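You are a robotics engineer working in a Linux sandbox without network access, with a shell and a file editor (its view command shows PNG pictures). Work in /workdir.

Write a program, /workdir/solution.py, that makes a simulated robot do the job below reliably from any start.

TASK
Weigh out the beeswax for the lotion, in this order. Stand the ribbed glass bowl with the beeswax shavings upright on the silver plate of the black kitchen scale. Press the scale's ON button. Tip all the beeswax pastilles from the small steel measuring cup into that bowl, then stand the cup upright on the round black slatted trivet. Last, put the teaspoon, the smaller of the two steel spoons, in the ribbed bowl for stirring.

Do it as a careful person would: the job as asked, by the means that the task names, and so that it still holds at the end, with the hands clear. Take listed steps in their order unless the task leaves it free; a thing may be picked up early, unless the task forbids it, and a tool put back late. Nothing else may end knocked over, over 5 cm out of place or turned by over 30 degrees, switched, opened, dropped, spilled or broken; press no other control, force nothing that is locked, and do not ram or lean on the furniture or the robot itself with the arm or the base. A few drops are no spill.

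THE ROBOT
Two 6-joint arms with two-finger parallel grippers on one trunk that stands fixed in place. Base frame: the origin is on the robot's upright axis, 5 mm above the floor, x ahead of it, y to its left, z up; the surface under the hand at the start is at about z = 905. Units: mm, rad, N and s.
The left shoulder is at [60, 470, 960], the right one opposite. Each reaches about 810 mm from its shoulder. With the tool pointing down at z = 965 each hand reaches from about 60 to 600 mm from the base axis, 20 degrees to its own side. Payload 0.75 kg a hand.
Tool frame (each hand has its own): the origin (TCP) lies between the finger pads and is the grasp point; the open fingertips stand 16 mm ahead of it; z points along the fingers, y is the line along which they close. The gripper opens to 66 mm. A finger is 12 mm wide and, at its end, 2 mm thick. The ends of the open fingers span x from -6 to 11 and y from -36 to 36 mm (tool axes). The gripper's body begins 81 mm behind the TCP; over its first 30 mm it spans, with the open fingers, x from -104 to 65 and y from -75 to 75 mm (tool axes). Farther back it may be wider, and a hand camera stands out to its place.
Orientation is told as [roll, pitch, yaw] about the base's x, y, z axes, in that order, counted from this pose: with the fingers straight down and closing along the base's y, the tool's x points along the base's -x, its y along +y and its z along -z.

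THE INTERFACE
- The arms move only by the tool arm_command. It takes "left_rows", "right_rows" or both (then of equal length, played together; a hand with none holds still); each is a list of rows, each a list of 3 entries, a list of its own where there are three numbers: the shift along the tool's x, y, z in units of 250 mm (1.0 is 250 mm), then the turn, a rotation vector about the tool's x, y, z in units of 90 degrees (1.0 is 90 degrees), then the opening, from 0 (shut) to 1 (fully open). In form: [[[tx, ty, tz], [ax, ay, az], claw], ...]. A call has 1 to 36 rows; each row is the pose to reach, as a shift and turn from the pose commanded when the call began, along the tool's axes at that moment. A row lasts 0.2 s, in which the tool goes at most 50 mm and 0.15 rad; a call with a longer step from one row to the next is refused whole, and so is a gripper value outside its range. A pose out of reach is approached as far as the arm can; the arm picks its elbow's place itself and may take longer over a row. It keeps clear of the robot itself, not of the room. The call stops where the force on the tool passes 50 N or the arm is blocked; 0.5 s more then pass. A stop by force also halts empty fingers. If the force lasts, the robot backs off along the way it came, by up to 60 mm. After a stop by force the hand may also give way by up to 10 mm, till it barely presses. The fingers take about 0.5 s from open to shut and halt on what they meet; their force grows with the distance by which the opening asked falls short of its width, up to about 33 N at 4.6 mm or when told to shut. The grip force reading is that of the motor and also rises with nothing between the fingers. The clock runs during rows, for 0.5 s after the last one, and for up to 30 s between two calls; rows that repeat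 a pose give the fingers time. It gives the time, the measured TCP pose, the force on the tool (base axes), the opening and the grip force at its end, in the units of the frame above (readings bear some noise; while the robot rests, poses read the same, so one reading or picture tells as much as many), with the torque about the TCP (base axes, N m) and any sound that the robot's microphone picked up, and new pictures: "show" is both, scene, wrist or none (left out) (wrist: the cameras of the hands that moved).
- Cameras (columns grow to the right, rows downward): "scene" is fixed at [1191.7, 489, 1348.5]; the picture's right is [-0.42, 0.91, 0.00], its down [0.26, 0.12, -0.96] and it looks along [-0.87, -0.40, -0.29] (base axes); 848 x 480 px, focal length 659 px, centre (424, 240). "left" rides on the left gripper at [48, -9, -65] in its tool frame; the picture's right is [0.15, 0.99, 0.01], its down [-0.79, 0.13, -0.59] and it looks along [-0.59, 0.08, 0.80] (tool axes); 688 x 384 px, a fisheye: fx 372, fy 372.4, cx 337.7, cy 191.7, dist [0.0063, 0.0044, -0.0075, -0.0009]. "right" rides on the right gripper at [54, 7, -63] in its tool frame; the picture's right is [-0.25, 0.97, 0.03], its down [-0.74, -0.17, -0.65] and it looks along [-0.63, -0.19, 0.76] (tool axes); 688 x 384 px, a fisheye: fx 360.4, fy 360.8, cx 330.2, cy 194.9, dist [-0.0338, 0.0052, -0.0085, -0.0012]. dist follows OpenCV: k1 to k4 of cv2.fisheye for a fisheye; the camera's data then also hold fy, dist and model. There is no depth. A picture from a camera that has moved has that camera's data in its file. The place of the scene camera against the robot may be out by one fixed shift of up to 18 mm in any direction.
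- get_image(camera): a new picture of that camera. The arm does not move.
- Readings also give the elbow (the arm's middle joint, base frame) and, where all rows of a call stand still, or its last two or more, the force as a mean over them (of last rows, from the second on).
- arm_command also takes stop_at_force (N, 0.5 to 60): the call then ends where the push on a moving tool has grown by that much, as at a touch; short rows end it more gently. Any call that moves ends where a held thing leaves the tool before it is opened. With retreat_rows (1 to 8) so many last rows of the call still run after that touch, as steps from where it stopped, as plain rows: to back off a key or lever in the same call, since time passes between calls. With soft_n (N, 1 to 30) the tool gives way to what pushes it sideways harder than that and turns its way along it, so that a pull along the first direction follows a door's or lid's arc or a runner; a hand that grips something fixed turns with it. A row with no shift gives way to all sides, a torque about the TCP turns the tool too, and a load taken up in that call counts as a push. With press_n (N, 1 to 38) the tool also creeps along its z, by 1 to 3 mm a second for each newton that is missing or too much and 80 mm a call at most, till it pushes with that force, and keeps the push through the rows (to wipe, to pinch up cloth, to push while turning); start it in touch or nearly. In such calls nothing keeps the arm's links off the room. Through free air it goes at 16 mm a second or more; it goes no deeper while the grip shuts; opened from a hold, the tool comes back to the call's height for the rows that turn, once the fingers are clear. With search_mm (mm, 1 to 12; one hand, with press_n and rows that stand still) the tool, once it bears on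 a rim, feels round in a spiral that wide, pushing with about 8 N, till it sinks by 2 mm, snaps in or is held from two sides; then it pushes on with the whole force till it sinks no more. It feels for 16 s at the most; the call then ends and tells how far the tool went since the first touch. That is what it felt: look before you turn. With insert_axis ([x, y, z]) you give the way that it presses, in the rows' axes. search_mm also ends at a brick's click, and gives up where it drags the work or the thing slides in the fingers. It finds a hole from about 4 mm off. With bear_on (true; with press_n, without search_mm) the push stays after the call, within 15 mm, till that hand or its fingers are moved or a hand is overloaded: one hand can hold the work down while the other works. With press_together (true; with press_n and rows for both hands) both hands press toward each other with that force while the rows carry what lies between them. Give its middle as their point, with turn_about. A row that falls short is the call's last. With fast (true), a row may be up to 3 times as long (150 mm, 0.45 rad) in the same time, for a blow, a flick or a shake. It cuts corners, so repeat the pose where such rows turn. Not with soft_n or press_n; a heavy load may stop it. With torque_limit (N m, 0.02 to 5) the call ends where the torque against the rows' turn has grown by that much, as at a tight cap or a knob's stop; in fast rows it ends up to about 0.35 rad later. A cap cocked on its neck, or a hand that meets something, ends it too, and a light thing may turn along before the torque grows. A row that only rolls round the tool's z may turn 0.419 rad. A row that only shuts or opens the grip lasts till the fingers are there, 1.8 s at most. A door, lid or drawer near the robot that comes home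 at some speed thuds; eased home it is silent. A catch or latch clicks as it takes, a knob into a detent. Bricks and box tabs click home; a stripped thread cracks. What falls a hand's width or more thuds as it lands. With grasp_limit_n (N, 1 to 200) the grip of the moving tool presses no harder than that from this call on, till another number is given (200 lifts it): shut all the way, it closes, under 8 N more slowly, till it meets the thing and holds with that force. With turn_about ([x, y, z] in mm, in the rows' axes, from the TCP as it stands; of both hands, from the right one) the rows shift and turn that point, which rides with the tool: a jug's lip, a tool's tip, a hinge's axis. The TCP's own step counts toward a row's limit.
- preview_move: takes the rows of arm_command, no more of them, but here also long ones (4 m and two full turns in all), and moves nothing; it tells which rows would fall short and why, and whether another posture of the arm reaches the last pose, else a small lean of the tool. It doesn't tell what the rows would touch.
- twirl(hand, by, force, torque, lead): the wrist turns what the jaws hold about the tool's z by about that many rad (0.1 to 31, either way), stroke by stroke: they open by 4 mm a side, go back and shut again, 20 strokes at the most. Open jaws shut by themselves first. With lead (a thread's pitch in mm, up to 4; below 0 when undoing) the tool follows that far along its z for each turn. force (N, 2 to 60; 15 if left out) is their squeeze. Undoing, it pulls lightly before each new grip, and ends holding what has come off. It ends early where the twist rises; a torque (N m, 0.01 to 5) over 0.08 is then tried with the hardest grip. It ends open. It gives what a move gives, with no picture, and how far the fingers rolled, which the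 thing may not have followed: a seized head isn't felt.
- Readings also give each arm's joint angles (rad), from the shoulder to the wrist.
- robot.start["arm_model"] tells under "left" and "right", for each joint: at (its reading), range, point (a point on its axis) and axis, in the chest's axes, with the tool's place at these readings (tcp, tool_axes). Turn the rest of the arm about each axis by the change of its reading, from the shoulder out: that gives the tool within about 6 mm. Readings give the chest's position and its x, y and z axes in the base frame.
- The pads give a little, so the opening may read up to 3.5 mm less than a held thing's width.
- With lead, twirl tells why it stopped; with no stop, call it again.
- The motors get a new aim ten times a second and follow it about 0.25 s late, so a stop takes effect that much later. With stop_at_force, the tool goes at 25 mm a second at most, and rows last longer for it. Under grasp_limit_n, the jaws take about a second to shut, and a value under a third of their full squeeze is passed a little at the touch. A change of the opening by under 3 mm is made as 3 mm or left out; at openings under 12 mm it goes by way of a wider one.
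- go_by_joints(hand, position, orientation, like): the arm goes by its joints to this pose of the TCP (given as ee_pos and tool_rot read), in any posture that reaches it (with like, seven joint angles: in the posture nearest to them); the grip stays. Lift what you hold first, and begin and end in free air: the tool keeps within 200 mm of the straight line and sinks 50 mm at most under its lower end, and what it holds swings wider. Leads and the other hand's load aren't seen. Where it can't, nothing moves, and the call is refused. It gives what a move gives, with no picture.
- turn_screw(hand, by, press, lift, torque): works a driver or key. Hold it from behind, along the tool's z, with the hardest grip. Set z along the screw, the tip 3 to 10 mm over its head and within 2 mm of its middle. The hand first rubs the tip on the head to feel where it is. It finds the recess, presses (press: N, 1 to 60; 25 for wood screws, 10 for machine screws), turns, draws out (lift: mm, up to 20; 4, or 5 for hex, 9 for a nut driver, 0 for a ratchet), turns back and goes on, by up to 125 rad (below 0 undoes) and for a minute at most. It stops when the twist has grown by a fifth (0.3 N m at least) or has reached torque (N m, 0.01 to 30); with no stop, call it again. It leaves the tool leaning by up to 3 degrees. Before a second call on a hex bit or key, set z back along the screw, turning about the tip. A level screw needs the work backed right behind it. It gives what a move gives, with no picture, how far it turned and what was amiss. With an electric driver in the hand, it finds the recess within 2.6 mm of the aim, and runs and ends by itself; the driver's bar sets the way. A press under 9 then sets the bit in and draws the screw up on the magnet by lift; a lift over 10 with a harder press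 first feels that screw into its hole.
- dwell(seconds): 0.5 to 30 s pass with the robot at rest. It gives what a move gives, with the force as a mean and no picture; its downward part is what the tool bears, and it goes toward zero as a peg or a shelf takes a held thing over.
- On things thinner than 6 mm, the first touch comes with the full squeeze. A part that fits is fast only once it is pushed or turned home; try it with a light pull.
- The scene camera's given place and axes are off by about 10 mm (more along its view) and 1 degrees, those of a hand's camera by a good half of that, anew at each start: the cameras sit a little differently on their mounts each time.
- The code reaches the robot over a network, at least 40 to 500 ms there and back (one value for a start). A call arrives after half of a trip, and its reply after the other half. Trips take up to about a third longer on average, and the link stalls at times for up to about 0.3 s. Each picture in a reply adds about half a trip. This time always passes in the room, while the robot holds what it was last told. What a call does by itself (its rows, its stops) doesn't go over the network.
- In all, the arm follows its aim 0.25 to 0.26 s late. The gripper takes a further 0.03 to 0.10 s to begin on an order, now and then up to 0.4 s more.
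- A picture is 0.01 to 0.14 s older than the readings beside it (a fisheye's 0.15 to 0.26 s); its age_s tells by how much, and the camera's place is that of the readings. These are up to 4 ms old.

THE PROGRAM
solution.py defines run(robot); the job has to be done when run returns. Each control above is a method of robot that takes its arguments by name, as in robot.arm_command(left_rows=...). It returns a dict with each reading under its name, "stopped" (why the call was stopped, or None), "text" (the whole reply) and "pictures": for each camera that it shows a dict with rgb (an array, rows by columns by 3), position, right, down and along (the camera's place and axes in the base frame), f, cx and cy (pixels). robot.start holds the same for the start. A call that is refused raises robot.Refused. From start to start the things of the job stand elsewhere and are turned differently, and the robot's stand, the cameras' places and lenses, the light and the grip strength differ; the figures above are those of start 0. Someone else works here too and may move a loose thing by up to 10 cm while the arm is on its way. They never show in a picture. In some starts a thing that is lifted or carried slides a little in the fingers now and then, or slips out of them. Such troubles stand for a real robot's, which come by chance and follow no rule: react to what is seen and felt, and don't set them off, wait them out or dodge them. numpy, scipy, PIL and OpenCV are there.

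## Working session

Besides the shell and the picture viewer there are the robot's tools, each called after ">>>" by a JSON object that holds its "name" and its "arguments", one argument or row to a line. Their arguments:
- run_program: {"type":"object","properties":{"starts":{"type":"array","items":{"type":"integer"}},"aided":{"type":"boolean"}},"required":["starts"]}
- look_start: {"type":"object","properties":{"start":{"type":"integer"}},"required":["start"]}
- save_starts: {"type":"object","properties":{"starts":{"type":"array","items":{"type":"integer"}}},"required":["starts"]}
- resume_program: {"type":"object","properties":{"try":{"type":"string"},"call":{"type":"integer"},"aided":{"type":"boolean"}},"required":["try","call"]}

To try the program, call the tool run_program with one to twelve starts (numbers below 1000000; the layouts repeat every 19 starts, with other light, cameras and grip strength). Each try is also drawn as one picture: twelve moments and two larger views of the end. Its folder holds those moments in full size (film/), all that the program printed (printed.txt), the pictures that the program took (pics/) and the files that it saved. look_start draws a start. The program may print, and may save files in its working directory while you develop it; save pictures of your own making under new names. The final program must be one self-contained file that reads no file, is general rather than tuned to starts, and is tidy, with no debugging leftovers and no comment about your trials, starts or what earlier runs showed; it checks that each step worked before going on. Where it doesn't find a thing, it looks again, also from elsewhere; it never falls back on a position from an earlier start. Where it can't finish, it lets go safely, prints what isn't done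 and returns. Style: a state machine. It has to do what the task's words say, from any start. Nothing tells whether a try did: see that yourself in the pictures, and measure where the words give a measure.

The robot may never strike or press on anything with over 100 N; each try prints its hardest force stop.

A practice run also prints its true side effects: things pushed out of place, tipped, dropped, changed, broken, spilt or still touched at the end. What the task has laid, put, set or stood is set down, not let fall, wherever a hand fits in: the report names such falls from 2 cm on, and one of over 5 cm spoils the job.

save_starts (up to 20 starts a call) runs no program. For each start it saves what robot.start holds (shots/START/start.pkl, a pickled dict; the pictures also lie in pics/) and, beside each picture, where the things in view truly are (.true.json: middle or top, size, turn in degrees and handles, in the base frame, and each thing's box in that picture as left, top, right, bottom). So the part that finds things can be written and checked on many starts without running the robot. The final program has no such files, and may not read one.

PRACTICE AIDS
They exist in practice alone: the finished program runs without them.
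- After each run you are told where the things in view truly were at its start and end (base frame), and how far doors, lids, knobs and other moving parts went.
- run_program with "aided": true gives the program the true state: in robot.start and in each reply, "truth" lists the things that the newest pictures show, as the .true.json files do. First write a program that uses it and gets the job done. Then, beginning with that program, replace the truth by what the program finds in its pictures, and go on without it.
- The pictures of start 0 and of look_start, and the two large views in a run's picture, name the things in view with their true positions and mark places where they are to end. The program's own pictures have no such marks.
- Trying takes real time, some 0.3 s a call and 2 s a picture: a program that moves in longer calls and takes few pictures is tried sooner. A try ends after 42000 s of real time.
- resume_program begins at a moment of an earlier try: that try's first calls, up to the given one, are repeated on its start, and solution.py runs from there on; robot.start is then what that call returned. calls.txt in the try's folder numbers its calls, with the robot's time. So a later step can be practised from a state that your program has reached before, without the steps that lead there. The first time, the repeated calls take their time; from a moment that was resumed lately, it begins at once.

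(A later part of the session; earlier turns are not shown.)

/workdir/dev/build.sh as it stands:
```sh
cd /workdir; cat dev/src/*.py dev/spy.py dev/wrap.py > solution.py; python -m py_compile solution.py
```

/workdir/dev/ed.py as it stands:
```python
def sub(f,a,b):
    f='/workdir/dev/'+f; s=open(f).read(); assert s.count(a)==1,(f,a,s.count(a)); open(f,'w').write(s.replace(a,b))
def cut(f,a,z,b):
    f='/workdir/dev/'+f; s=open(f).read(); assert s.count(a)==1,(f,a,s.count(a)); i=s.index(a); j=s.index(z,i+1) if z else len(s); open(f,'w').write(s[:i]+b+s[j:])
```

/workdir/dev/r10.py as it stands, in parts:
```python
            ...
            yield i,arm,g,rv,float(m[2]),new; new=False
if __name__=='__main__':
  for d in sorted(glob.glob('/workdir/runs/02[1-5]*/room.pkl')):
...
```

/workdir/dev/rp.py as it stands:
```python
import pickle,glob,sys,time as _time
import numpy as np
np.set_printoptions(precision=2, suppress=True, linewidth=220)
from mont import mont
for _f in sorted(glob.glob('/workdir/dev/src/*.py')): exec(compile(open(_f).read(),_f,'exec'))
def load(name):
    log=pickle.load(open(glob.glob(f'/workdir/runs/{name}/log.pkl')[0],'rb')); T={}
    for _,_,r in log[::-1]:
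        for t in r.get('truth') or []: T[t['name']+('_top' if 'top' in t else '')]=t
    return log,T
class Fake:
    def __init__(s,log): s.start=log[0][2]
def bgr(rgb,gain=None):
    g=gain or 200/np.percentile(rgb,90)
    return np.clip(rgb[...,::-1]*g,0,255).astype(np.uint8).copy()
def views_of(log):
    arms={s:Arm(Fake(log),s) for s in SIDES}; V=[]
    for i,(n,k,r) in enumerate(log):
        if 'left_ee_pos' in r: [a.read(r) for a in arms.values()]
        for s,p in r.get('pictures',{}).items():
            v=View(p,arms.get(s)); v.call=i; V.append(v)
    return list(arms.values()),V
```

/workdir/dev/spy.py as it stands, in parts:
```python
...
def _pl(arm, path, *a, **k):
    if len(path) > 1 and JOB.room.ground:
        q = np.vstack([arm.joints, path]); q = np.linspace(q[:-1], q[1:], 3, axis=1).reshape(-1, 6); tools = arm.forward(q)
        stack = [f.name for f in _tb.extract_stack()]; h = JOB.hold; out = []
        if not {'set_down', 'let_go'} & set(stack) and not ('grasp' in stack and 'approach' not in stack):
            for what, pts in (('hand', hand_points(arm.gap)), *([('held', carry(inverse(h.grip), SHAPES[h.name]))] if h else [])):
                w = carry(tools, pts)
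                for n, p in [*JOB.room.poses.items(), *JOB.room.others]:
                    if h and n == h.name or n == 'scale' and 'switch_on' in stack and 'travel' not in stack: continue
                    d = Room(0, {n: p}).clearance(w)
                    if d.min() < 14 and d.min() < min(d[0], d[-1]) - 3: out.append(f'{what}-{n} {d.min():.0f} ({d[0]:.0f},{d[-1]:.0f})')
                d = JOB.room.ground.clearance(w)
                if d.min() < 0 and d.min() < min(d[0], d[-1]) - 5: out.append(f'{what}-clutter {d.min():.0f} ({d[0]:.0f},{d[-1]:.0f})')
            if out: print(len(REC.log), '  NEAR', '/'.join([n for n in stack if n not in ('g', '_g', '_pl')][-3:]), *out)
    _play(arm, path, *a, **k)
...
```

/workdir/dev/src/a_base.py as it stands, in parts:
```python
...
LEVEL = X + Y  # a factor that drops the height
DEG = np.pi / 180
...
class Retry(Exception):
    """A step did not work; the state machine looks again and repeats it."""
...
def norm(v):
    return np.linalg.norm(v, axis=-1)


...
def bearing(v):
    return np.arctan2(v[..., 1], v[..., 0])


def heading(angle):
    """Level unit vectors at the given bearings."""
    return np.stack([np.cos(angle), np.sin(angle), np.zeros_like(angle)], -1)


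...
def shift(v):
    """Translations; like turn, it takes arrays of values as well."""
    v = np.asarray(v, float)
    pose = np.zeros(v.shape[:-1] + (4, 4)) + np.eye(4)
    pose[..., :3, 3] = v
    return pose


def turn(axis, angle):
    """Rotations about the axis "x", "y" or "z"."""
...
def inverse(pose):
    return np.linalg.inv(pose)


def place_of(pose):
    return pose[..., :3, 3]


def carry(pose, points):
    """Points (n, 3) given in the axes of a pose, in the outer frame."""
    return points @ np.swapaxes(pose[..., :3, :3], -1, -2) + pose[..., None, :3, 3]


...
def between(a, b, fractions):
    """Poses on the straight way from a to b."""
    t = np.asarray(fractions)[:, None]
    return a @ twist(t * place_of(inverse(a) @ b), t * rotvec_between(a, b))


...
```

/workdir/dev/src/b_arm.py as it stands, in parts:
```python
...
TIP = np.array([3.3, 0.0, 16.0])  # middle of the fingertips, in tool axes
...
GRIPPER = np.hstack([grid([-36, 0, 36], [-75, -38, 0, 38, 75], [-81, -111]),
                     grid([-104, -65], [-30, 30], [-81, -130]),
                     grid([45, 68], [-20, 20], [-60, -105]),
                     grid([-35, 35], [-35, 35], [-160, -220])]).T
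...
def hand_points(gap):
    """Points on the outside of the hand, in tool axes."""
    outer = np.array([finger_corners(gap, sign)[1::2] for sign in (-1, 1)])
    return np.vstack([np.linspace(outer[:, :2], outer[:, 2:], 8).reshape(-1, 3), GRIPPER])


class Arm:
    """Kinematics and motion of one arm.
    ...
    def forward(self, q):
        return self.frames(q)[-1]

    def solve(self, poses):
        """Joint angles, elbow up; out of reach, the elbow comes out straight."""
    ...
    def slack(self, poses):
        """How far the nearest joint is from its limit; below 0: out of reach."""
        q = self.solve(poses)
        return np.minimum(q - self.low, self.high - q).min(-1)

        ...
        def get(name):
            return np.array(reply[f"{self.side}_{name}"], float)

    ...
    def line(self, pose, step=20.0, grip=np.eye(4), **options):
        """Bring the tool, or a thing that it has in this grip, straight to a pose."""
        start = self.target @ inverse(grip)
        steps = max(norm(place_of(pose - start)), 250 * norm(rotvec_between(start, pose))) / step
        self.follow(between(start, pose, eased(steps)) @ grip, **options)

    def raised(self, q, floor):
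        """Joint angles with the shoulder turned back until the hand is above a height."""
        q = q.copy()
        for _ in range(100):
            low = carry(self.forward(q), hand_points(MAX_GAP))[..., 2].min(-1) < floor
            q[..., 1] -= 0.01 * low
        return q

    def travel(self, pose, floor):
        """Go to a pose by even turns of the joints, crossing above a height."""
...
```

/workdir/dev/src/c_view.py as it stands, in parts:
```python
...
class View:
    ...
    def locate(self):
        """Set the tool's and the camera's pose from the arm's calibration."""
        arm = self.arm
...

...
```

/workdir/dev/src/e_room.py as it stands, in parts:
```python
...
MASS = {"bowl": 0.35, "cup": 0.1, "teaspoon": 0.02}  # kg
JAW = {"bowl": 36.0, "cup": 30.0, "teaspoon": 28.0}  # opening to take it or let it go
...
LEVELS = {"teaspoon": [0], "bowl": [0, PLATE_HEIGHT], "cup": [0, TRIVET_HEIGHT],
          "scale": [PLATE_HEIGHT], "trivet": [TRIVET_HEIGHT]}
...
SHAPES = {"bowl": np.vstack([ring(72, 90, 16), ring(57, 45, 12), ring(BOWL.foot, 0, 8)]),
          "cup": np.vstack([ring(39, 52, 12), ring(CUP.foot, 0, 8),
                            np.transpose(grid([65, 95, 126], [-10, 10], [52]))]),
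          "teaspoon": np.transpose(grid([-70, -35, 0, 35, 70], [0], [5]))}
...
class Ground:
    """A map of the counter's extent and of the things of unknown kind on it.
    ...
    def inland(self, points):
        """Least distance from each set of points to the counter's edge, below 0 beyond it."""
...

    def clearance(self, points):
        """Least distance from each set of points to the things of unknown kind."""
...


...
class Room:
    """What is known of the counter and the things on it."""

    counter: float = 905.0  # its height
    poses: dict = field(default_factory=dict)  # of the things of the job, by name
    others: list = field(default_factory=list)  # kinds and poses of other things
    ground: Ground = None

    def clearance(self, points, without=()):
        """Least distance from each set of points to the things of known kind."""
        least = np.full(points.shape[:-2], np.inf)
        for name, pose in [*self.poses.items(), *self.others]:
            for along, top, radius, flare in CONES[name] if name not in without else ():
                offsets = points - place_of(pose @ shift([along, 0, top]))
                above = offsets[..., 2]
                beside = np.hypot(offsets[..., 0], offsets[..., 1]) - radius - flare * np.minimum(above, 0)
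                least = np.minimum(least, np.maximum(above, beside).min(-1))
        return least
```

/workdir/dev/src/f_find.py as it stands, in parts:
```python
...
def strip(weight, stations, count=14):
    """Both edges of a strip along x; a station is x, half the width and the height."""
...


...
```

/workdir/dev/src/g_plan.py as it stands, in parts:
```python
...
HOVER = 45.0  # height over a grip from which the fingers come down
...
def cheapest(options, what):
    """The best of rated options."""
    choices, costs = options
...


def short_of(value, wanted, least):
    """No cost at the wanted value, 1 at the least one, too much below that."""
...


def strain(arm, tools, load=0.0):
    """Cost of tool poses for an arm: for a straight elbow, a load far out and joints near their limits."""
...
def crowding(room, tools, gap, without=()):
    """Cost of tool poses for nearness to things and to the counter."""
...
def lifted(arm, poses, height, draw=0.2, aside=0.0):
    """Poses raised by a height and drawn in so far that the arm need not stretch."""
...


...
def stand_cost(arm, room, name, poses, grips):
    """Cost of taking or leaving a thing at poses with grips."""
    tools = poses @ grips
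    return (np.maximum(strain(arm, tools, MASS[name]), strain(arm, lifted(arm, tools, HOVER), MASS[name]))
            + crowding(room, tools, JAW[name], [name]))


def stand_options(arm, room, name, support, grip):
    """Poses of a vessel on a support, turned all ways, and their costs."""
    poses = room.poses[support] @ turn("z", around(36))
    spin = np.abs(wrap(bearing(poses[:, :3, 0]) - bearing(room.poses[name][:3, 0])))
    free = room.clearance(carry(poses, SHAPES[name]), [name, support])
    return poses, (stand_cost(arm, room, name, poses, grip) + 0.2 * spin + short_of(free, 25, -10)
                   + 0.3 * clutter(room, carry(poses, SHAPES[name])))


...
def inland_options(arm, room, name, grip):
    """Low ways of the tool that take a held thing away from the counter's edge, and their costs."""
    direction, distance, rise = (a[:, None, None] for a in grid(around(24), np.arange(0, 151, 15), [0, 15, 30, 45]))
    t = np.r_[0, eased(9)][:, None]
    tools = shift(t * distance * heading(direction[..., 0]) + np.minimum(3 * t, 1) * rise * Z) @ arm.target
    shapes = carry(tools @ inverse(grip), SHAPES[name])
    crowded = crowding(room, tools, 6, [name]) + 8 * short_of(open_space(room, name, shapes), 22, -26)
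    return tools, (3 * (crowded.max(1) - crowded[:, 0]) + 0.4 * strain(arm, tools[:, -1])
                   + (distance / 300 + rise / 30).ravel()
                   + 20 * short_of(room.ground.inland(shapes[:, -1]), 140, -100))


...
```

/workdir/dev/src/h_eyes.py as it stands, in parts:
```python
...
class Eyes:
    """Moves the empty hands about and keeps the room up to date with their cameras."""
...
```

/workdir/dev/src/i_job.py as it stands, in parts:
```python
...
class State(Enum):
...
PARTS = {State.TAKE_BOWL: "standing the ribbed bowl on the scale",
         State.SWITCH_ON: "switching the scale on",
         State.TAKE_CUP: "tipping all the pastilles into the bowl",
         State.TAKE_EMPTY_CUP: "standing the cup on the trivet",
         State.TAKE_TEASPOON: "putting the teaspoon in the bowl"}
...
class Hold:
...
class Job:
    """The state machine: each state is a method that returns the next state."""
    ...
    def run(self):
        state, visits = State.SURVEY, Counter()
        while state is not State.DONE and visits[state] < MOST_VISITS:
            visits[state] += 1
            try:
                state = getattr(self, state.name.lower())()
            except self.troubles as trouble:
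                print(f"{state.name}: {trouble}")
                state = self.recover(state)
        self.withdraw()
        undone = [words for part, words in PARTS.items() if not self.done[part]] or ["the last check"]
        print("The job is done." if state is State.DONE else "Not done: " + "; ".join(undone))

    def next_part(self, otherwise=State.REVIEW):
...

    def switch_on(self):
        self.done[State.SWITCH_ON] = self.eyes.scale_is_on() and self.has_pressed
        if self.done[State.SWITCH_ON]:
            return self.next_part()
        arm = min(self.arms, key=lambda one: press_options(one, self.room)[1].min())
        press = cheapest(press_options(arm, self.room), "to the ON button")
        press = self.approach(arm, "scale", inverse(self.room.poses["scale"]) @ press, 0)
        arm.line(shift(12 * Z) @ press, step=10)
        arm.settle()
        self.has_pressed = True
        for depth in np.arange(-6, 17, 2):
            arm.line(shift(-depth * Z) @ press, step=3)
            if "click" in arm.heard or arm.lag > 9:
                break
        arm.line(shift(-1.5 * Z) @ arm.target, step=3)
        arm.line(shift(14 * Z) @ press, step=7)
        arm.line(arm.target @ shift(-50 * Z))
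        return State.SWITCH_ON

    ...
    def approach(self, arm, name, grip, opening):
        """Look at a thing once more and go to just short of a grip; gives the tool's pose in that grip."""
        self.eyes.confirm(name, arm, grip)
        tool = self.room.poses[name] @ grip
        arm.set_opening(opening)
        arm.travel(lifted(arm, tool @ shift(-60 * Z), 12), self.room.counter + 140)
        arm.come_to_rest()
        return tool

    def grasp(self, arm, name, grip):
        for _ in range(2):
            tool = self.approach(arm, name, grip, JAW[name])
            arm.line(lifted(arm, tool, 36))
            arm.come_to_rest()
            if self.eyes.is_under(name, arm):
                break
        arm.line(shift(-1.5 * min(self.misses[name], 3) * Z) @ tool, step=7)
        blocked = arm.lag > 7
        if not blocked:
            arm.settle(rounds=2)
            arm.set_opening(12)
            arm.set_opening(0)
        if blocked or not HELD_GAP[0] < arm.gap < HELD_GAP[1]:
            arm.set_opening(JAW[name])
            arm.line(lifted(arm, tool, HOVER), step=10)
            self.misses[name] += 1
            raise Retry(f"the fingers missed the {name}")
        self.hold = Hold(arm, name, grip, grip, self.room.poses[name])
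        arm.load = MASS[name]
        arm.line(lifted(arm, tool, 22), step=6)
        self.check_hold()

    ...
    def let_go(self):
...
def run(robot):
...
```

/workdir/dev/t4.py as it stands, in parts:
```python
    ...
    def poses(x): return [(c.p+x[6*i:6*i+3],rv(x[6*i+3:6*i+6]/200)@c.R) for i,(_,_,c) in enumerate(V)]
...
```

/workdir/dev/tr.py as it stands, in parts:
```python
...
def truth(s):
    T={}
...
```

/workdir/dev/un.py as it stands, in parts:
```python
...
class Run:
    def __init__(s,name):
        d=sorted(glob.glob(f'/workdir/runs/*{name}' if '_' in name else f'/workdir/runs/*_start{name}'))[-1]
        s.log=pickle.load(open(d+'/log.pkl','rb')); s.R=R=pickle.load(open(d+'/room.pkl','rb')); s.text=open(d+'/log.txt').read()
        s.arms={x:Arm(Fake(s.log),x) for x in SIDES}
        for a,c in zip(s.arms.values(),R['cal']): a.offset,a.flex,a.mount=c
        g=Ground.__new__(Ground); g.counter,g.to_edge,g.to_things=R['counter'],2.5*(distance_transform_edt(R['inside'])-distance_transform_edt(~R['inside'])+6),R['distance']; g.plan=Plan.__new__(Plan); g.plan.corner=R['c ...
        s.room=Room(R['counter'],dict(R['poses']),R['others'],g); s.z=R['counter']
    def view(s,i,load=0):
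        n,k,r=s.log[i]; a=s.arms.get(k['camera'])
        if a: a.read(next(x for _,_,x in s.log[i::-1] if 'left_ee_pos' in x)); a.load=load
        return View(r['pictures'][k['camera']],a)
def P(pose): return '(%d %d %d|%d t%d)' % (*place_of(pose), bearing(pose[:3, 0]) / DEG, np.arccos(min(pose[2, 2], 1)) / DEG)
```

```bash
cd /workdir/dev && ls *.py | tr '\n' ' '; nproc; free -g | head -2; cat r3.py | head -30; for d in ../runs/02[2-6]_*; do [ -f $d/room.pkl ] && echo -n "$(basename $d) "; done
```

```text
aid.py aid_eyes.py ca.py cam0.py core0.py e1.py e10.py e2.py e3.py e4.py e5.py e6.py e7.py e8.py e9.py ed.py ends.py final_v1.py mkcache.py mont.py p1.py p2.py p3.py p4.py p5.py p6.py p6s.py q1.py q10.py q11.py q12.py q2.py q3.py q4.py q5.py q6.py q7.py q8.py q9.py r1.py r10.py r11.py r12.py r2.py r20.py r3.py r4.py r5.py r6.py r7.py r8.py r9.py rp.py show.py show2.py spy.py st.py t1.py t10.py t11.py t12.py t13.py t14.py t15.py t16.py t17.py t18.py t19.py t2.py t20.py t21.py t22.py t3.py t4.py t5.py t6.py t7.py t8.py t9.py tc.py tr.py un.py wrap.py 2
               total        used        free      shared  buff/cache   available
Mem:               3           0           3           0           0           3
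from un import *
for d in sorted(glob.glob('/workdir/runs/%s*/room.pkl'%sys.argv[1]))[int(sys.argv[2])::2]:
    r=Run(d.split('/')[-2]); room=r.room; arms=list(r.arms.values()); out=d.split('/')[-2]
    room.poses['bowl']=room.poses['scale'].copy()
    for name in ('cup','teaspoon'):
        arm,grip,c=choose_grip(arms,room,name,'bowl'); out+=f' | {name} c{c:.1f}'
        if c>=6:
            m,h,spot,c2=choose_relay(arms,room,name,'bowl'); out+=f' relay {c2:.1f}'
            if c2+1.5<c: room.poses[name]=spot; arm,grip,c=choose_grip(arms,room,name,'bowl'); out+=f' -> c{c:.1f}'
        if name=='cup':
            w=cheapest(pour_options(arm,room,grip),''); cups=pour_poses(arm,room.poses['bowl'],grip,w,np.linspace(0,POUR_TILT,40))
            out+=' tip %d lee %d body %d'%(wrap(w[0]-bearing(place_of(grip@shift(TIP))))/DEG,w[2],room.clearance(carry(cups@grip,GRIPPER),['cup']).min()); room.poses['cup']=room.poses['trivet']
        else:
            arm.goal=arm.solve(lifted(arm,room.poses[name]@grip,22)); arm.goal-=arm.joint_error(arm.weight_torques(arm.goal))
            t=cheapest(inland_options(arm,room,name,grip),'')[-1]; e=lambda t:room.ground.inland(carry(t@inverse(grip),SHAPES[name]))
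            out+=' edge %d -> %d move %s'%(e(arm.target),e(t),place_of(t-arm.target)[:2].round())
    print(out)
022_start23 022_start33 022_start38 022_start39 022_start40 022_start41 022_start43 023_start44 023_start45 023_start46 023_start47 023_start48 023_start49 023_start50 024_start42 024_start51 024_start52 024_start53 024_start54 024_start55 024_start56 025_start1001 025_start123 025_start50000 025_start56 025_start76 025_start777 025_start999999 026_start56 026_start58 026_start65 026_start66 026_start71 026_start75 026_start95 
```

```bash
cd /workdir/dev && cat > dry.py <<'E'
"""dry.py MODE first last step : motion chain on an ideal robot, things moved at random"""
import os; os.environ['OMP_NUM_THREADS']=os.environ['OPENBLAS_NUM_THREADS']='1'
from un import *
import copy, io, contextlib, traceback
from types import SimpleNamespace as NS
if not os.path.exists('rooms.pkl'):
    R={}
    for d in sorted(glob.glob('/workdir/runs/02[0-6]_*/room.pkl')):
        n=d.split('/')[-2]; R[int(n.split('start')[1])%19]=n
    out={}
    for k,n in R.items():
        r=Run(n); st=dict(r.log[0][2]); st['pictures']={c:{a:b for a,b in p.items() if a!='rgb'} for c,p in st['pictures'].items()}; out[k]=(st,r.R)
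    pickle.dump(out,open('rooms.pkl','wb'))
ROOMS=pickle.load(open('rooms.pkl','rb'))
W=NS()
def note(k,v,where):
    if v<W.low.get(k,(1e9,))[0]: W.low[k]=(v,where)
def play(arm,path,opening=None,hold=0):
    if opening is not None: arm.opening=opening; arm.gap=max(opening,3)
    if len(path):
        stack=[f.name for f in traceback.extract_stack()]; where='/'.join(stack[-5:-1]); h=W.job.hold
        q=np.vstack([arm.joints,path]); q=np.linspace(q[:-1],q[1:],3,axis=1).reshape(-1,6); tools=arm.forward(q)
        note('slack',100*np.minimum(q-arm.low,arm.high-q).min(),where)
        for what,pts in (('hand',hand_points(arm.gap)),*([('held',carry(inverse(h.grip),SHAPES[h.name]))] if h else [])):
            w=carry(tools,pts)
            for n,p in [*W.truth.items(),*W.job.room.others]:
                if h and n==h.name or n=='scale' and 'switch_on' in stack and 'travel' not in stack: continue
                if n==W.last and 'travel' not in stack: continue
                if h and (h.name,n) in (('bowl','scale'),('cup','trivet'),('teaspoon','bowl')) and 'travel' not in stack or n=='bowl' and W.last=='teaspoon' and 'let_go' in stack: continue
                note(f'{what}-{n}',Room(0,{n:p}).clearance(w).min(),where)
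            note(f'{what}-clutter',W.job.room.ground.clearance(w).min()+6,where)
        arm.goal=arm.motors=path[-1]
Arm.play=play; Arm.anchor=lambda a:None; Arm.joint_error=lambda a,t:0*t
Eyes.snap=lambda s,arm,opening=None:(arm.play([],opening),NS(arm=arm))[1]; Eyes.overview=lambda s:None; Eyes.survey=lambda s:None
def spot(s,name,view):
    d=norm(place_of(W.truth[name]-s.room.poses[name])); s.room.poses[name]=shift(W.rng.normal(size=3)*2*LEVEL)@W.truth[name]; return d
Eyes.spot=spot; Eyes.is_under=lambda s,n,a:True; Eyes.has_moved=lambda s,n:False; Eyes.scale_is_on=lambda s:(s.locate('scale',distance=210),True)[1]
Eyes.cup_is_empty=lambda s:W.job.done[State.TAKE_CUP]; Eyes.spoon_is_in_bowl=lambda s:norm(place_of(W.truth['teaspoon']-W.truth['bowl'])*LEVEL)<40
def grip_on(s,name,arm,g):
    sl=np.arccos(min(1,-g[1][2,2])); a=W.creep*sl/(40*DEG)*{'cup':1,'bowl':0.3,'teaspoon':0}[name]
    return g[1]@shift(TIP)@turn('y',a)@shift(-TIP)
Eyes.grip_on=grip_on
def set_down(s,goal,margin=6):
    h=s.hold; h.arm.line(shift((margin+2)*Z)@goal,step=8,grip=h.grip); h.arm.line(goal,step=4,grip=h.grip)
    lv=min(LEVELS[h.name],key=lambda l:abs(goal[2,3]-s.room.counter-l))
    W.truth[h.name]=shift(place_of(goal)*LEVEL+(s.room.counter+lv)*Z)@turn('z',bearing(goal[:3,0])); s.let_go()
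Job.set_down=set_down
_g=Job.grasp
def grasp(s,arm,name,grip):
    W.last=name; W.grasps.append(f'{name[0]}{arm.side[0].upper()}{stand_cost(arm,s.room,name,s.room.poses[name],grip):.0f}'); _g(s,arm,name,grip)
Job.grasp=grasp
def setup(mode,seed):
    W.rng=rng=np.random.default_rng(seed); st,R=ROOMS[seed%19]; W.low={}; W.grasps=[]; W.last=None; W.creep=rng.uniform(2,14)*DEG
    job=W.job=Job(NS(start=st,Refused=Retry)); room=job.room
    g=Ground.__new__(Ground); g.counter,g.to_edge,g.to_things=R['counter'],2.5*(distance_transform_edt(R['inside'])-distance_transform_edt(~R['inside'])+6),R['distance']; g.plan=NS(corner=R['corner'])
    room.counter,room.poses,room.others,room.ground=R['counter'],dict(R['poses']),R['others'],g
    for a in job.arms: a.anchored=True
    def move(name,lo,hi,spin,free,r):
        for _ in range(300):
            p=shift(rng.uniform(lo,hi)*heading(rng.uniform(0,6.3)))@r.poses[name]@turn('z',rng.uniform(-spin,spin)*DEG); s=carry(p,SHAPES[name])
            if min(r.clearance(s,[name]),g.clearance(s))>free and g.inland(s[SHAPES[name][:,2]<10])>12: r.poses[name]=p; return
    if mode=='spoon':
        room.poses['bowl']=room.poses['scale'].copy(); room.poses['cup']=room.poses['trivet']@turn('z',rng.uniform(0,6.3))
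        job.done={k:k is not State.TAKE_TEASPOON for k in PARTS}; job.survey=lambda:State.TAKE_TEASPOON
        move('teaspoon',35,100,15,18,room)
    else:
        move('cup',0,70,180,15,room); move('bowl',0,70,0,12,room); move('teaspoon',0,60,180 if seed%2 else 20,22,room)
    W.truth=dict(room.poses); return job
def one(mode,seed):
    job=setup(mode,seed); t=time.time(); out=io.StringIO(); before=dict(W.truth)
    with contextlib.redirect_stdout(out): job.run()
    text=out.getvalue().replace('The job is done.\n','').splitlines()
    near=[f'{k} {v:.0f} {w}' for k,(v,w) in W.low.items() if v<(0 if k!='slack' else 1)]
    print(seed,'L%d'%(seed%19),'FAIL' if text and 'Not done' in text[-1] else 'ok',' '.join(W.grasps),'%ds'%(time.time()-t),*[f'| {v}x {k}' for k,v in Counter(l for l in text if 'Not done' not in l).items()],*['# '+n for n in near],flush=True)
if __name__=='__main__':
    for seed in (map(int,sys.argv[2].split(',')) if len(sys.argv)==3 else range(*map(int,sys.argv[2:]))): one(sys.argv[1],seed)
E
python dry.py spoon 0 1 1 && (timeout 480 python dry.py spoon 1 400 2 > d1.txt 2>&1 & timeout 480 python dry.py spoon 2 400 2 > d0.txt 2>&1; wait; cat d0.txt d1.txt | wc -l; cat d0.txt d1.txt | sort -n | grep -E '\||#|FAIL|Error' | cut -c1-230 | head -50)
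```

```text
0 L0 ok tR2 tL1 6s
207
3 L3 ok tR4 tR5 tR4 tR6 tL1 11s | 3x TAKE_TEASPOON: the way is out of the right arm's reach # slack -30 grasp/grasp/approach/travel # hand-plain bowl -3 grasp/grasp/line/follow
4 L4 ok tL8 tL2 6s # hand-plain bowl -7 grasp/grasp/line/follow
9 L9 ok tR3 3s # held-plain bowl -14 one/run/lay_teaspoon/travel
10 L10 ok tL2 3s # held-plain bowl -14 one/run/lay_teaspoon/travel
12 L12 ok tR3 3s # held-plain bowl -7 one/run/lay_teaspoon/travel
18 L18 ok tR2 3s # hand-plain bowl -1 grasp/grasp/line/follow
22 L3 ok tR3 tL1 6s # hand-plain bowl -3 grasp/grasp/line/follow
24 L5 ok tR2 3s # hand-plain bowl -5 grasp/grasp/line/follow
27 L8 ok tR2 3s # hand-plain bowl -0 grasp/grasp/line/follow
30 L11 ok tR6 tL2 6s # hand-plain bowl -5 grasp/grasp/line/follow
37 L18 ok tR2 3s # held-plain bowl -3 one/run/lay_teaspoon/travel
39 L1 ok tR3 3s # hand-plain bowl -1 grasp/grasp/line/follow
40 L2 ok tR2 tL1 5s # hand-plain bowl -0 grasp/grasp/line/follow
41 L3 ok tL3 4s # hand-plain bowl -0 grasp/grasp/line/follow
42 L4 ok tL3 tL1 5s # hand-plain bowl -0 grasp/grasp/line/follow
53 L15 ok tR2 3s # hand-plain bowl -0 grasp/grasp/line/follow
55 L17 ok tR1 3s # hand-cup -4 grasp/grasp/line/follow
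57 L0 ok tR3 tL2 7s # hand-plain bowl -2 grasp/grasp/line/follow
65 L8 ok tR2 4s # hand-plain bowl -1 grasp/grasp/line/follow
67 L10 ok tL3 4s # hand-plain bowl -2 grasp/grasp/line/follow
68 L11 ok tR19 tL2 6s # hand-plain bowl -12 grasp/grasp/line/follow
75 L18 ok tR3 4s # hand-plain bowl -1 grasp/grasp/line/follow
77 L1 ok tR6 4s # hand-plain bowl -6 grasp/grasp/line/follow
78 L2 FAIL tR8 tR8 tR7 tR8 tR8 tR6 11s | 6x TAKE_TEASPOON: the way is out of the right arm's reach # slack -30 grasp/grasp/approach/travel
79 L3 ok tL2 3s # hand-trivet -1 grasp/grasp/line/follow
95 L0 ok tR3 tL1 7s # hand-plain bowl -1 grasp/grasp/line/follow
98 L3 ok tR8 tL1 6s # slack -3 grasp/grasp/approach/travel # hand-plain bowl -6 grasp/grasp/line/follow
101 L6 ok tR3 tL1 6s # hand-plain bowl -2 grasp/grasp/line/follow
102 L7 ok tR3 tL2 6s # hand-plain bowl -5 grasp/grasp/line/follow
105 L10 ok tL6 tL0 6s # hand-plain bowl -3 grasp/grasp/line/follow
108 L13 ok tL4 4s # hand-plain bowl -4 grasp/grasp/line/follow
110 L15 ok tR1 3s # hand-cup -4 grasp/grasp/line/follow # held-plain bowl -0 one/run/lay_teaspoon/travel
111 L16 ok tR4 tR2 5s # slack -132 grasp/grasp/approach/travel # hand-plain bowl -1 grasp/grasp/line/follow
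113 L18 ok tR2 3s # hand-plain bowl -1 grasp/grasp/line/follow
116 L2 ok tR3 tL1 6s # hand-plain bowl -2 grasp/grasp/line/follow
118 L4 ok tL8 tL2 6s # hand-plain bowl -7 grasp/grasp/line/follow
122 L8 ok tR13 tR1 6s # hand-plain bowl -15 grasp/grasp/line/follow
128 L14 ok tR2 3s # hand-plain bowl -2 grasp/grasp/line/follow # held-plain bowl -8 one/run/lay_teaspoon/travel
129 L15 ok tR6 tR4 tR1 7s | 1x TAKE_TEASPOON: the way is out of the right arm's reach # slack -12 grasp/grasp/approach/travel # hand-plain bowl -7 grasp/grasp/line/follow
131 L17 ok tR3 tR1 5s # hand-plain bowl -4 grasp/grasp/line/follow # held-plain bowl -2 take/bring_over/convey/follow
133 L0 ok tR3 tL2 7s # hand-plain bowl -0 grasp/grasp/line/follow
135 L2 ok tR2 tL1 6s # hand-cup -3 grasp/grasp/line/follow
136 L3 ok tL3 3s # hand-plain bowl -0 grasp/grasp/line/follow
137 L4 ok tL1 3s # hand-cup -4 grasp/grasp/line/follow
138 L5 ok tR5 3s # hand-plain bowl -1 grasp/grasp/line/follow # held-plain bowl -0 one/run/lay_teaspoon/travel
142 L9 ok tR2 3s # held-plain bowl -5 one/run/lay_teaspoon/travel
145 L12 ok tL3 3s # hand-plain bowl -1 grasp/grasp/line/follow
150 L17 ok tR3 3s # hand-plain bowl -2 grasp/grasp/line/follow
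152 L0 ok tR10 tL1 6s # hand-plain bowl -10 grasp/grasp/line/follow
154 L2 ok tR3 tL1 6s # hand-plain bowl -2 grasp/grasp/line/follow
```

```bash
cd /workdir/dev && cat > dsum.py <<'E'
import sys,re,collections
L=[l.rstrip() for f in sys.argv[1:] for l in open(f)]; C=collections.defaultdict(list)
print(len(L),'runs; FAIL',[l.split()[0] for l in L if 'FAIL' in l], 'errors',[l for l in L if 'Error' in l][:3])
for l in L:
    for m in re.finditer(r'\| \d+x ([^|#]+)',l): C[m[1].strip()].append((0,l.split()[0]))
    for m in re.finditer(r'# ([a-z -]+?) (-?\d+) (\S+)',l):
        if int(m[2])<-3 or m[1]=='slack': C[m[1]+' '+'/'.join(m[3].split('/')[1:])].append((int(m[2]),l.split()[0]))
for k,v in sorted(C.items()): print(len(v),k,' '.join(f'{s}:{d}' if d else s for d,s in sorted(v)[:6]))
E
python dsum.py d0.txt d1.txt; (timeout 560 python dry.py all 1 400 2 > a1.txt 2>&1 & timeout 560 python dry.py all 0 400 2 > a0.txt 2>&1; wait; python dsum.py a0.txt a1.txt)
```

```text
207 runs; FAIL ['78', '201'] errors []
4 TAKE_TEASPOON: the way is out of the right arm's reach 129 201 3 78
3 hand-cup grasp/line/follow 110:-4 137:-4 55:-4
17 hand-plain bowl grasp/line/follow 122:-15 68:-12 152:-10 163:-9 186:-8 118:-7
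5 held-plain bowl run/lay_teaspoon/travel 10:-14 9:-14 128:-8 12:-7 142:-5
7 slack grasp/approach/travel 111:-132 201:-30 3:-30 78:-30 197:-13 129:-12
35 runs; FAIL [] errors []
1 slack grasp/approach/travel 11:-4
```

```bash
cd /workdir/dev && python - <<'E'
from ed import sub
sub('src/g_plan.py','''def stand_options(arm''','''def hover_options(arm, tool):
    """Tool poses from which to come down to a grip, from behind it to over it, and their costs."""
    fractions = np.linspace(0, 1, 6)
    tools = between(lifted(arm, tool @ shift(-60 * Z), 12), lifted(arm, tool, HOVER), fractions)
    return tools, fractions + short_of(arm.slack(tools), 0.25, 0)


def stand_options(arm''')
sub('src/i_job.py','''arm.travel(lifted(arm, tool @ shift(-60 * Z), 12), self.room.counter + 140)''','''arm.travel(cheapest(hover_options(arm, tool), f"to the {name}"), self.room.counter + 140)''')
sub('src/g_plan.py','''    return tools, (3 * (crowded.max(1) - crowded[:, 0]) + 0.4 * strain(arm, tools[:, -1])
''','''    return tools, (3 * (crowded.max(1) - crowded[:, 0]) + 2 * crowded[:, -1] + 0.4 * strain(arm, tools[:, -1])
''')
E
python dry.py spoon 3,78,201,129,111,197,9,10,128,12,142,122,68 | cut -c1-200; cat a0.txt a1.txt | sort -n | cut -c1-60 | head -36 | paste - - 
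```

```text
3 L3 ok tR4 tL1 5s
78 L2 ok tR8 tL2 5s # hand-plain bowl -3 grasp/grasp/line/follow
201 L11 ok tR13 tL1 5s # hand-plain bowl -10 grasp/grasp/line/follow
129 L15 ok tR6 tR0 5s # hand-plain bowl -4 grasp/grasp/line/follow
111 L16 ok tR4 tR2 5s # slack -132 grasp/grasp/approach/travel # hand-plain bowl -1 grasp/grasp/line/follow
197 L7 ok tR2 3s
9 L9 ok tR3 3s
10 L10 ok tL2 3s
128 L14 ok tR2 3s # hand-plain bowl -2 grasp/grasp/line/follow # held-plain bowl -5 one/run/lay_teaspoon/travel
12 L12 ok tR3 3s
142 L9 ok tR2 3s
122 L8 ok tR13 tR1 5s # hand-plain bowl -15 grasp/grasp/line/follow
68 L11 ok tR19 tL2 6s # hand-plain bowl -12 grasp/grasp/line/follow
0 L0 ok bR0 cL1 cL0 tR1 tL1 42s	1 L1 ok bR0 cL1 tR2 32s
2 L2 ok bR0 bL1 cL1 cL0 tL2 51s	3 L3 ok bL0 cL2 tL1 14s
4 L4 ok bL0 cL1 tL1 16s	5 L5 ok bR0 cR0 tR1 16s # held-bowl -0 pour/convey/line/foll
6 L6 ok bL0 cL1 cL0 tL1 70s	7 L7 ok bR0 cL1 cL0 tR2 41s
8 L8 ok bR0 cR2 cR2 cR0 tR1 80s	9 L9 ok bR0 cL2 cL0 tR2 32s
10 L10 ok bL0 cL0 tL0 27s	11 L11 ok bL0 cL0 tL5 16s # slack -4 grasp/grasp/approach/tr
12 L12 ok bL0 cL0 tL2 18s	13 L13 ok bL0 cL0 tL2 20s
14 L14 ok bR0 cL2 cL0 tR1 34s	15 L15 ok bR0 cR1 tR1 15s
16 L16 ok bR0 cR3 cR0 tR1 41s	17 L17 ok bR0 cR0 tR1 25s
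18 L18 ok bR0 cL0 tR2 26s	19 L0 ok bR0 cL1 tR3 16s # hand-plain bowl -1 grasp/grasp/li
20 L1 ok bR0 cL2 cL0 tR2 30s # hand-plain bowl -1 grasp/gras	21 L2 ok bL3 cL2 cL0 tR5 tL1 59s # hand-plain bowl -3 grasp/
22 L3 ok bL0 cL0 tL1 17s	23 L4 ok bL0 cL1 cL0 tL0 48s
24 L5 ok bR0 cR1 tR0 14s	25 L6 ok bL0 cL2 cL0 tL0 57s
26 L7 ok bR0 cL0 tL1 14s	27 L8 ok bR0 cR4 cR0 cR1 tR0 69s
28 L9 ok bR0 cL2 tR1 tR1 29s	29 L10 ok bL0 cL0 tL0 19s
30 L11 ok bL0 cL1 tL0 14s	31 L12 ok bL0 cL0 tL1 14s
32 L13 ok bL0 cL0 tL1 21s	33 L14 ok bR0 cL2 tR0 27s
35 L16 ok bR0 cR2 tR3 12s	
```

```bash
cd /workdir/dev && cat > r21.py <<'E'
from dry import *
_t=Arm.travel
def t(a,p,f):
    print(a.side,a.solve(a.target),'->',a.solve(p),a.slack(p).round(2)); _t(a,p,f)
Arm.travel=t
one('spoon',111)
E
python r21.py
```

```text
111 L16 ok tR4 tR2 5s | 1x right [ 0.   -0.34  1.59 -0.    1.9   0.  ] -> [-0.12  0.    1.61  0.3   1.96  0.28] 0.24 | 1x right [-0.12  0.    1.61  0.3   1.96  0.28] -> [-0.3  -0.8   2.53  0.54  1.07  0.31] 0.57 | 1x right [-0.3  -0.8   2.53  0.54  1.07  0.31] -> [ 0.02 -1.14  2.7   0.03  0.86 -0.37] 0.41 | 1x right [ 0.56 -0.4   2.41 -0.82  0.89  1.17] -> [-0.1   0.2   1.36  0.4   1.93  0.55] 0.27 | 1x right [-0.1   0.2   1.36  0.4   1.93  0.55] -> [0.25 0.19 1.09 0.54 1.83 1.37] 0.37 | 1x right [0.25 0.19 1.09 0.54 1.83 1.37] -> [0.06 0.07 1.65 0.17 1.62 0.37] 0.58 | 1x right [0.06 0.07 1.65 0.17 1.62 0.37] -> [0.08 0.12 1.61 0.05 1.57 0.3 ] 0.63 | 1x right [0.05 0.26 1.59 0.05 1.46 0.26] -> [0.25 0.25 1.32 0.6  1.83 1.21] 0.37 | 1x right [0.26 0.27 1.36 0.59 1.78 1.17] -> [0.38 0.19 1.1  0.35 1.96 0.59] 0.24 | 1x right [0.38 0.19 1.1  0.35 1.96 0.59] -> [ 0.71 -0.26  1.92  0.04  1.22  0.89] 0.98 | 1x right [ 0.71 -0.26  1.92  0.04  1.22  0.89] -> [0.77 0.35 0.97 0.5  1.46 1.51] 0.47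 | 1x right [0.77 0.35 0.97 0.5  1.46 1.51] -> [ 0.   -0.3   1.44  0.    2.    0.  ] 0.2 # slack -132 grasp/approach/t/travel # hand-plain bowl -1 grasp/grasp/line/follow
```

```bash
cd /workdir/dev && python - <<'E'
from ed import sub
sub('src/b_arm.py','''        """Joint angles with the shoulder turned back until the hand is above a height."""
''','''        """Joint angles with the shoulder, then the elbow, turned back until the hand is above a height."""
''')
sub('src/b_arm.py','''            q[..., 1] -= 0.01 * low
''','''            q[..., 2] -= 0.01 * (low & (q[..., 1] <= -0.9))
            q[..., 1] -= 0.01 * (low & (q[..., 1] > -0.9))
''')
sub('src/e_room.py','''    ground: Ground = None
''','''    failures: list = field(default_factory=list)  # tool poses in which taking a thing has just failed
    ground: Ground = None
''')
sub('src/g_plan.py','''    tools = poses @ grips
    return (np.maximum(strain(arm, tools, MASS[name]), strain(arm, lifted(arm, tools, HOVER), MASS[name]))
            + crowding(room, tools, JAW[name], [name]))
''','''    tools = poses @ grips
    failures = sum(norm(carry(tools, GRIPPER) - carry(failed, GRIPPER)).max(-1) < 60 for failed in room.failures)
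    return (np.maximum(strain(arm, tools, MASS[name]), strain(arm, lifted(arm, tools, HOVER), MASS[name]))
            + crowding(room, tools, JAW[name], [name]) + 6 * np.maximum(failures - 1, 0))
''')
sub('src/i_job.py','''    def grasp(self, arm, name, grip):
''','''    def grasp(self, arm, name, grip):
        self.room.failures.append(self.room.poses[name] @ grip)  # until the thing is held
''')
sub('src/i_job.py','''        self.hold = Hold(arm, name, grip, grip, self.room.poses[name])
''','''        self.room.failures.clear()
        self.hold = Hold(arm, name, grip, grip, self.room.poses[name])
''')
E
(timeout 500 python dry.py spoon 111 900 2 > d1.txt 2>&1 & timeout 500 python dry.py spoon 300 900 2 > d0.txt 2>&1; wait; python dsum.py d0.txt d1.txt); sh build.sh
```

```text
229 runs; FAIL [] errors []
1 hand-cup bring_over/convey/follow 307:-4
2 hand-cup grasp/line/follow 137:-4 253:-4
31 hand-plain bowl grasp/line/follow 330:-16 253:-14 339:-13 418:-13 482:-13 201:-10
```

```bash
cd /workdir/dev && cat > r22.py <<'E'
from dry import *
_a=Job.approach; first={}
def a(s,arm,name,grip,o):
    t=_a(s,arm,name,grip,o); f=first.setdefault(id(s),t); keep.append(s)
    if norm(carry(t,GRIPPER)-carry(f,GRIPPER)).max()<60: raise Retry('blocked')
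    return t
keep=[]; Job.approach=a
for k in (2,4,5,8,14): one('spoon',k)
E
python r22.py
```

```text
2 L2 ok tL2 tL2 tL3 tL3 tL2 8s | 4x TAKE_TEASPOON: blocked
4 L4 ok tL8 tL5 tL16 tL1 9s | 2x TAKE_TEASPOON: blocked # hand-plain bowl -9 grasp/grasp/line/follow
5 L5 ok tR2 tR2 tR2 6s | 2x TAKE_TEASPOON: blocked
8 L8 ok tR1 tR1 tR2 6s | 2x TAKE_TEASPOON: blocked
14 L14 ok tR1 tR1 tR2 5s | 2x TAKE_TEASPOON: blocked
```

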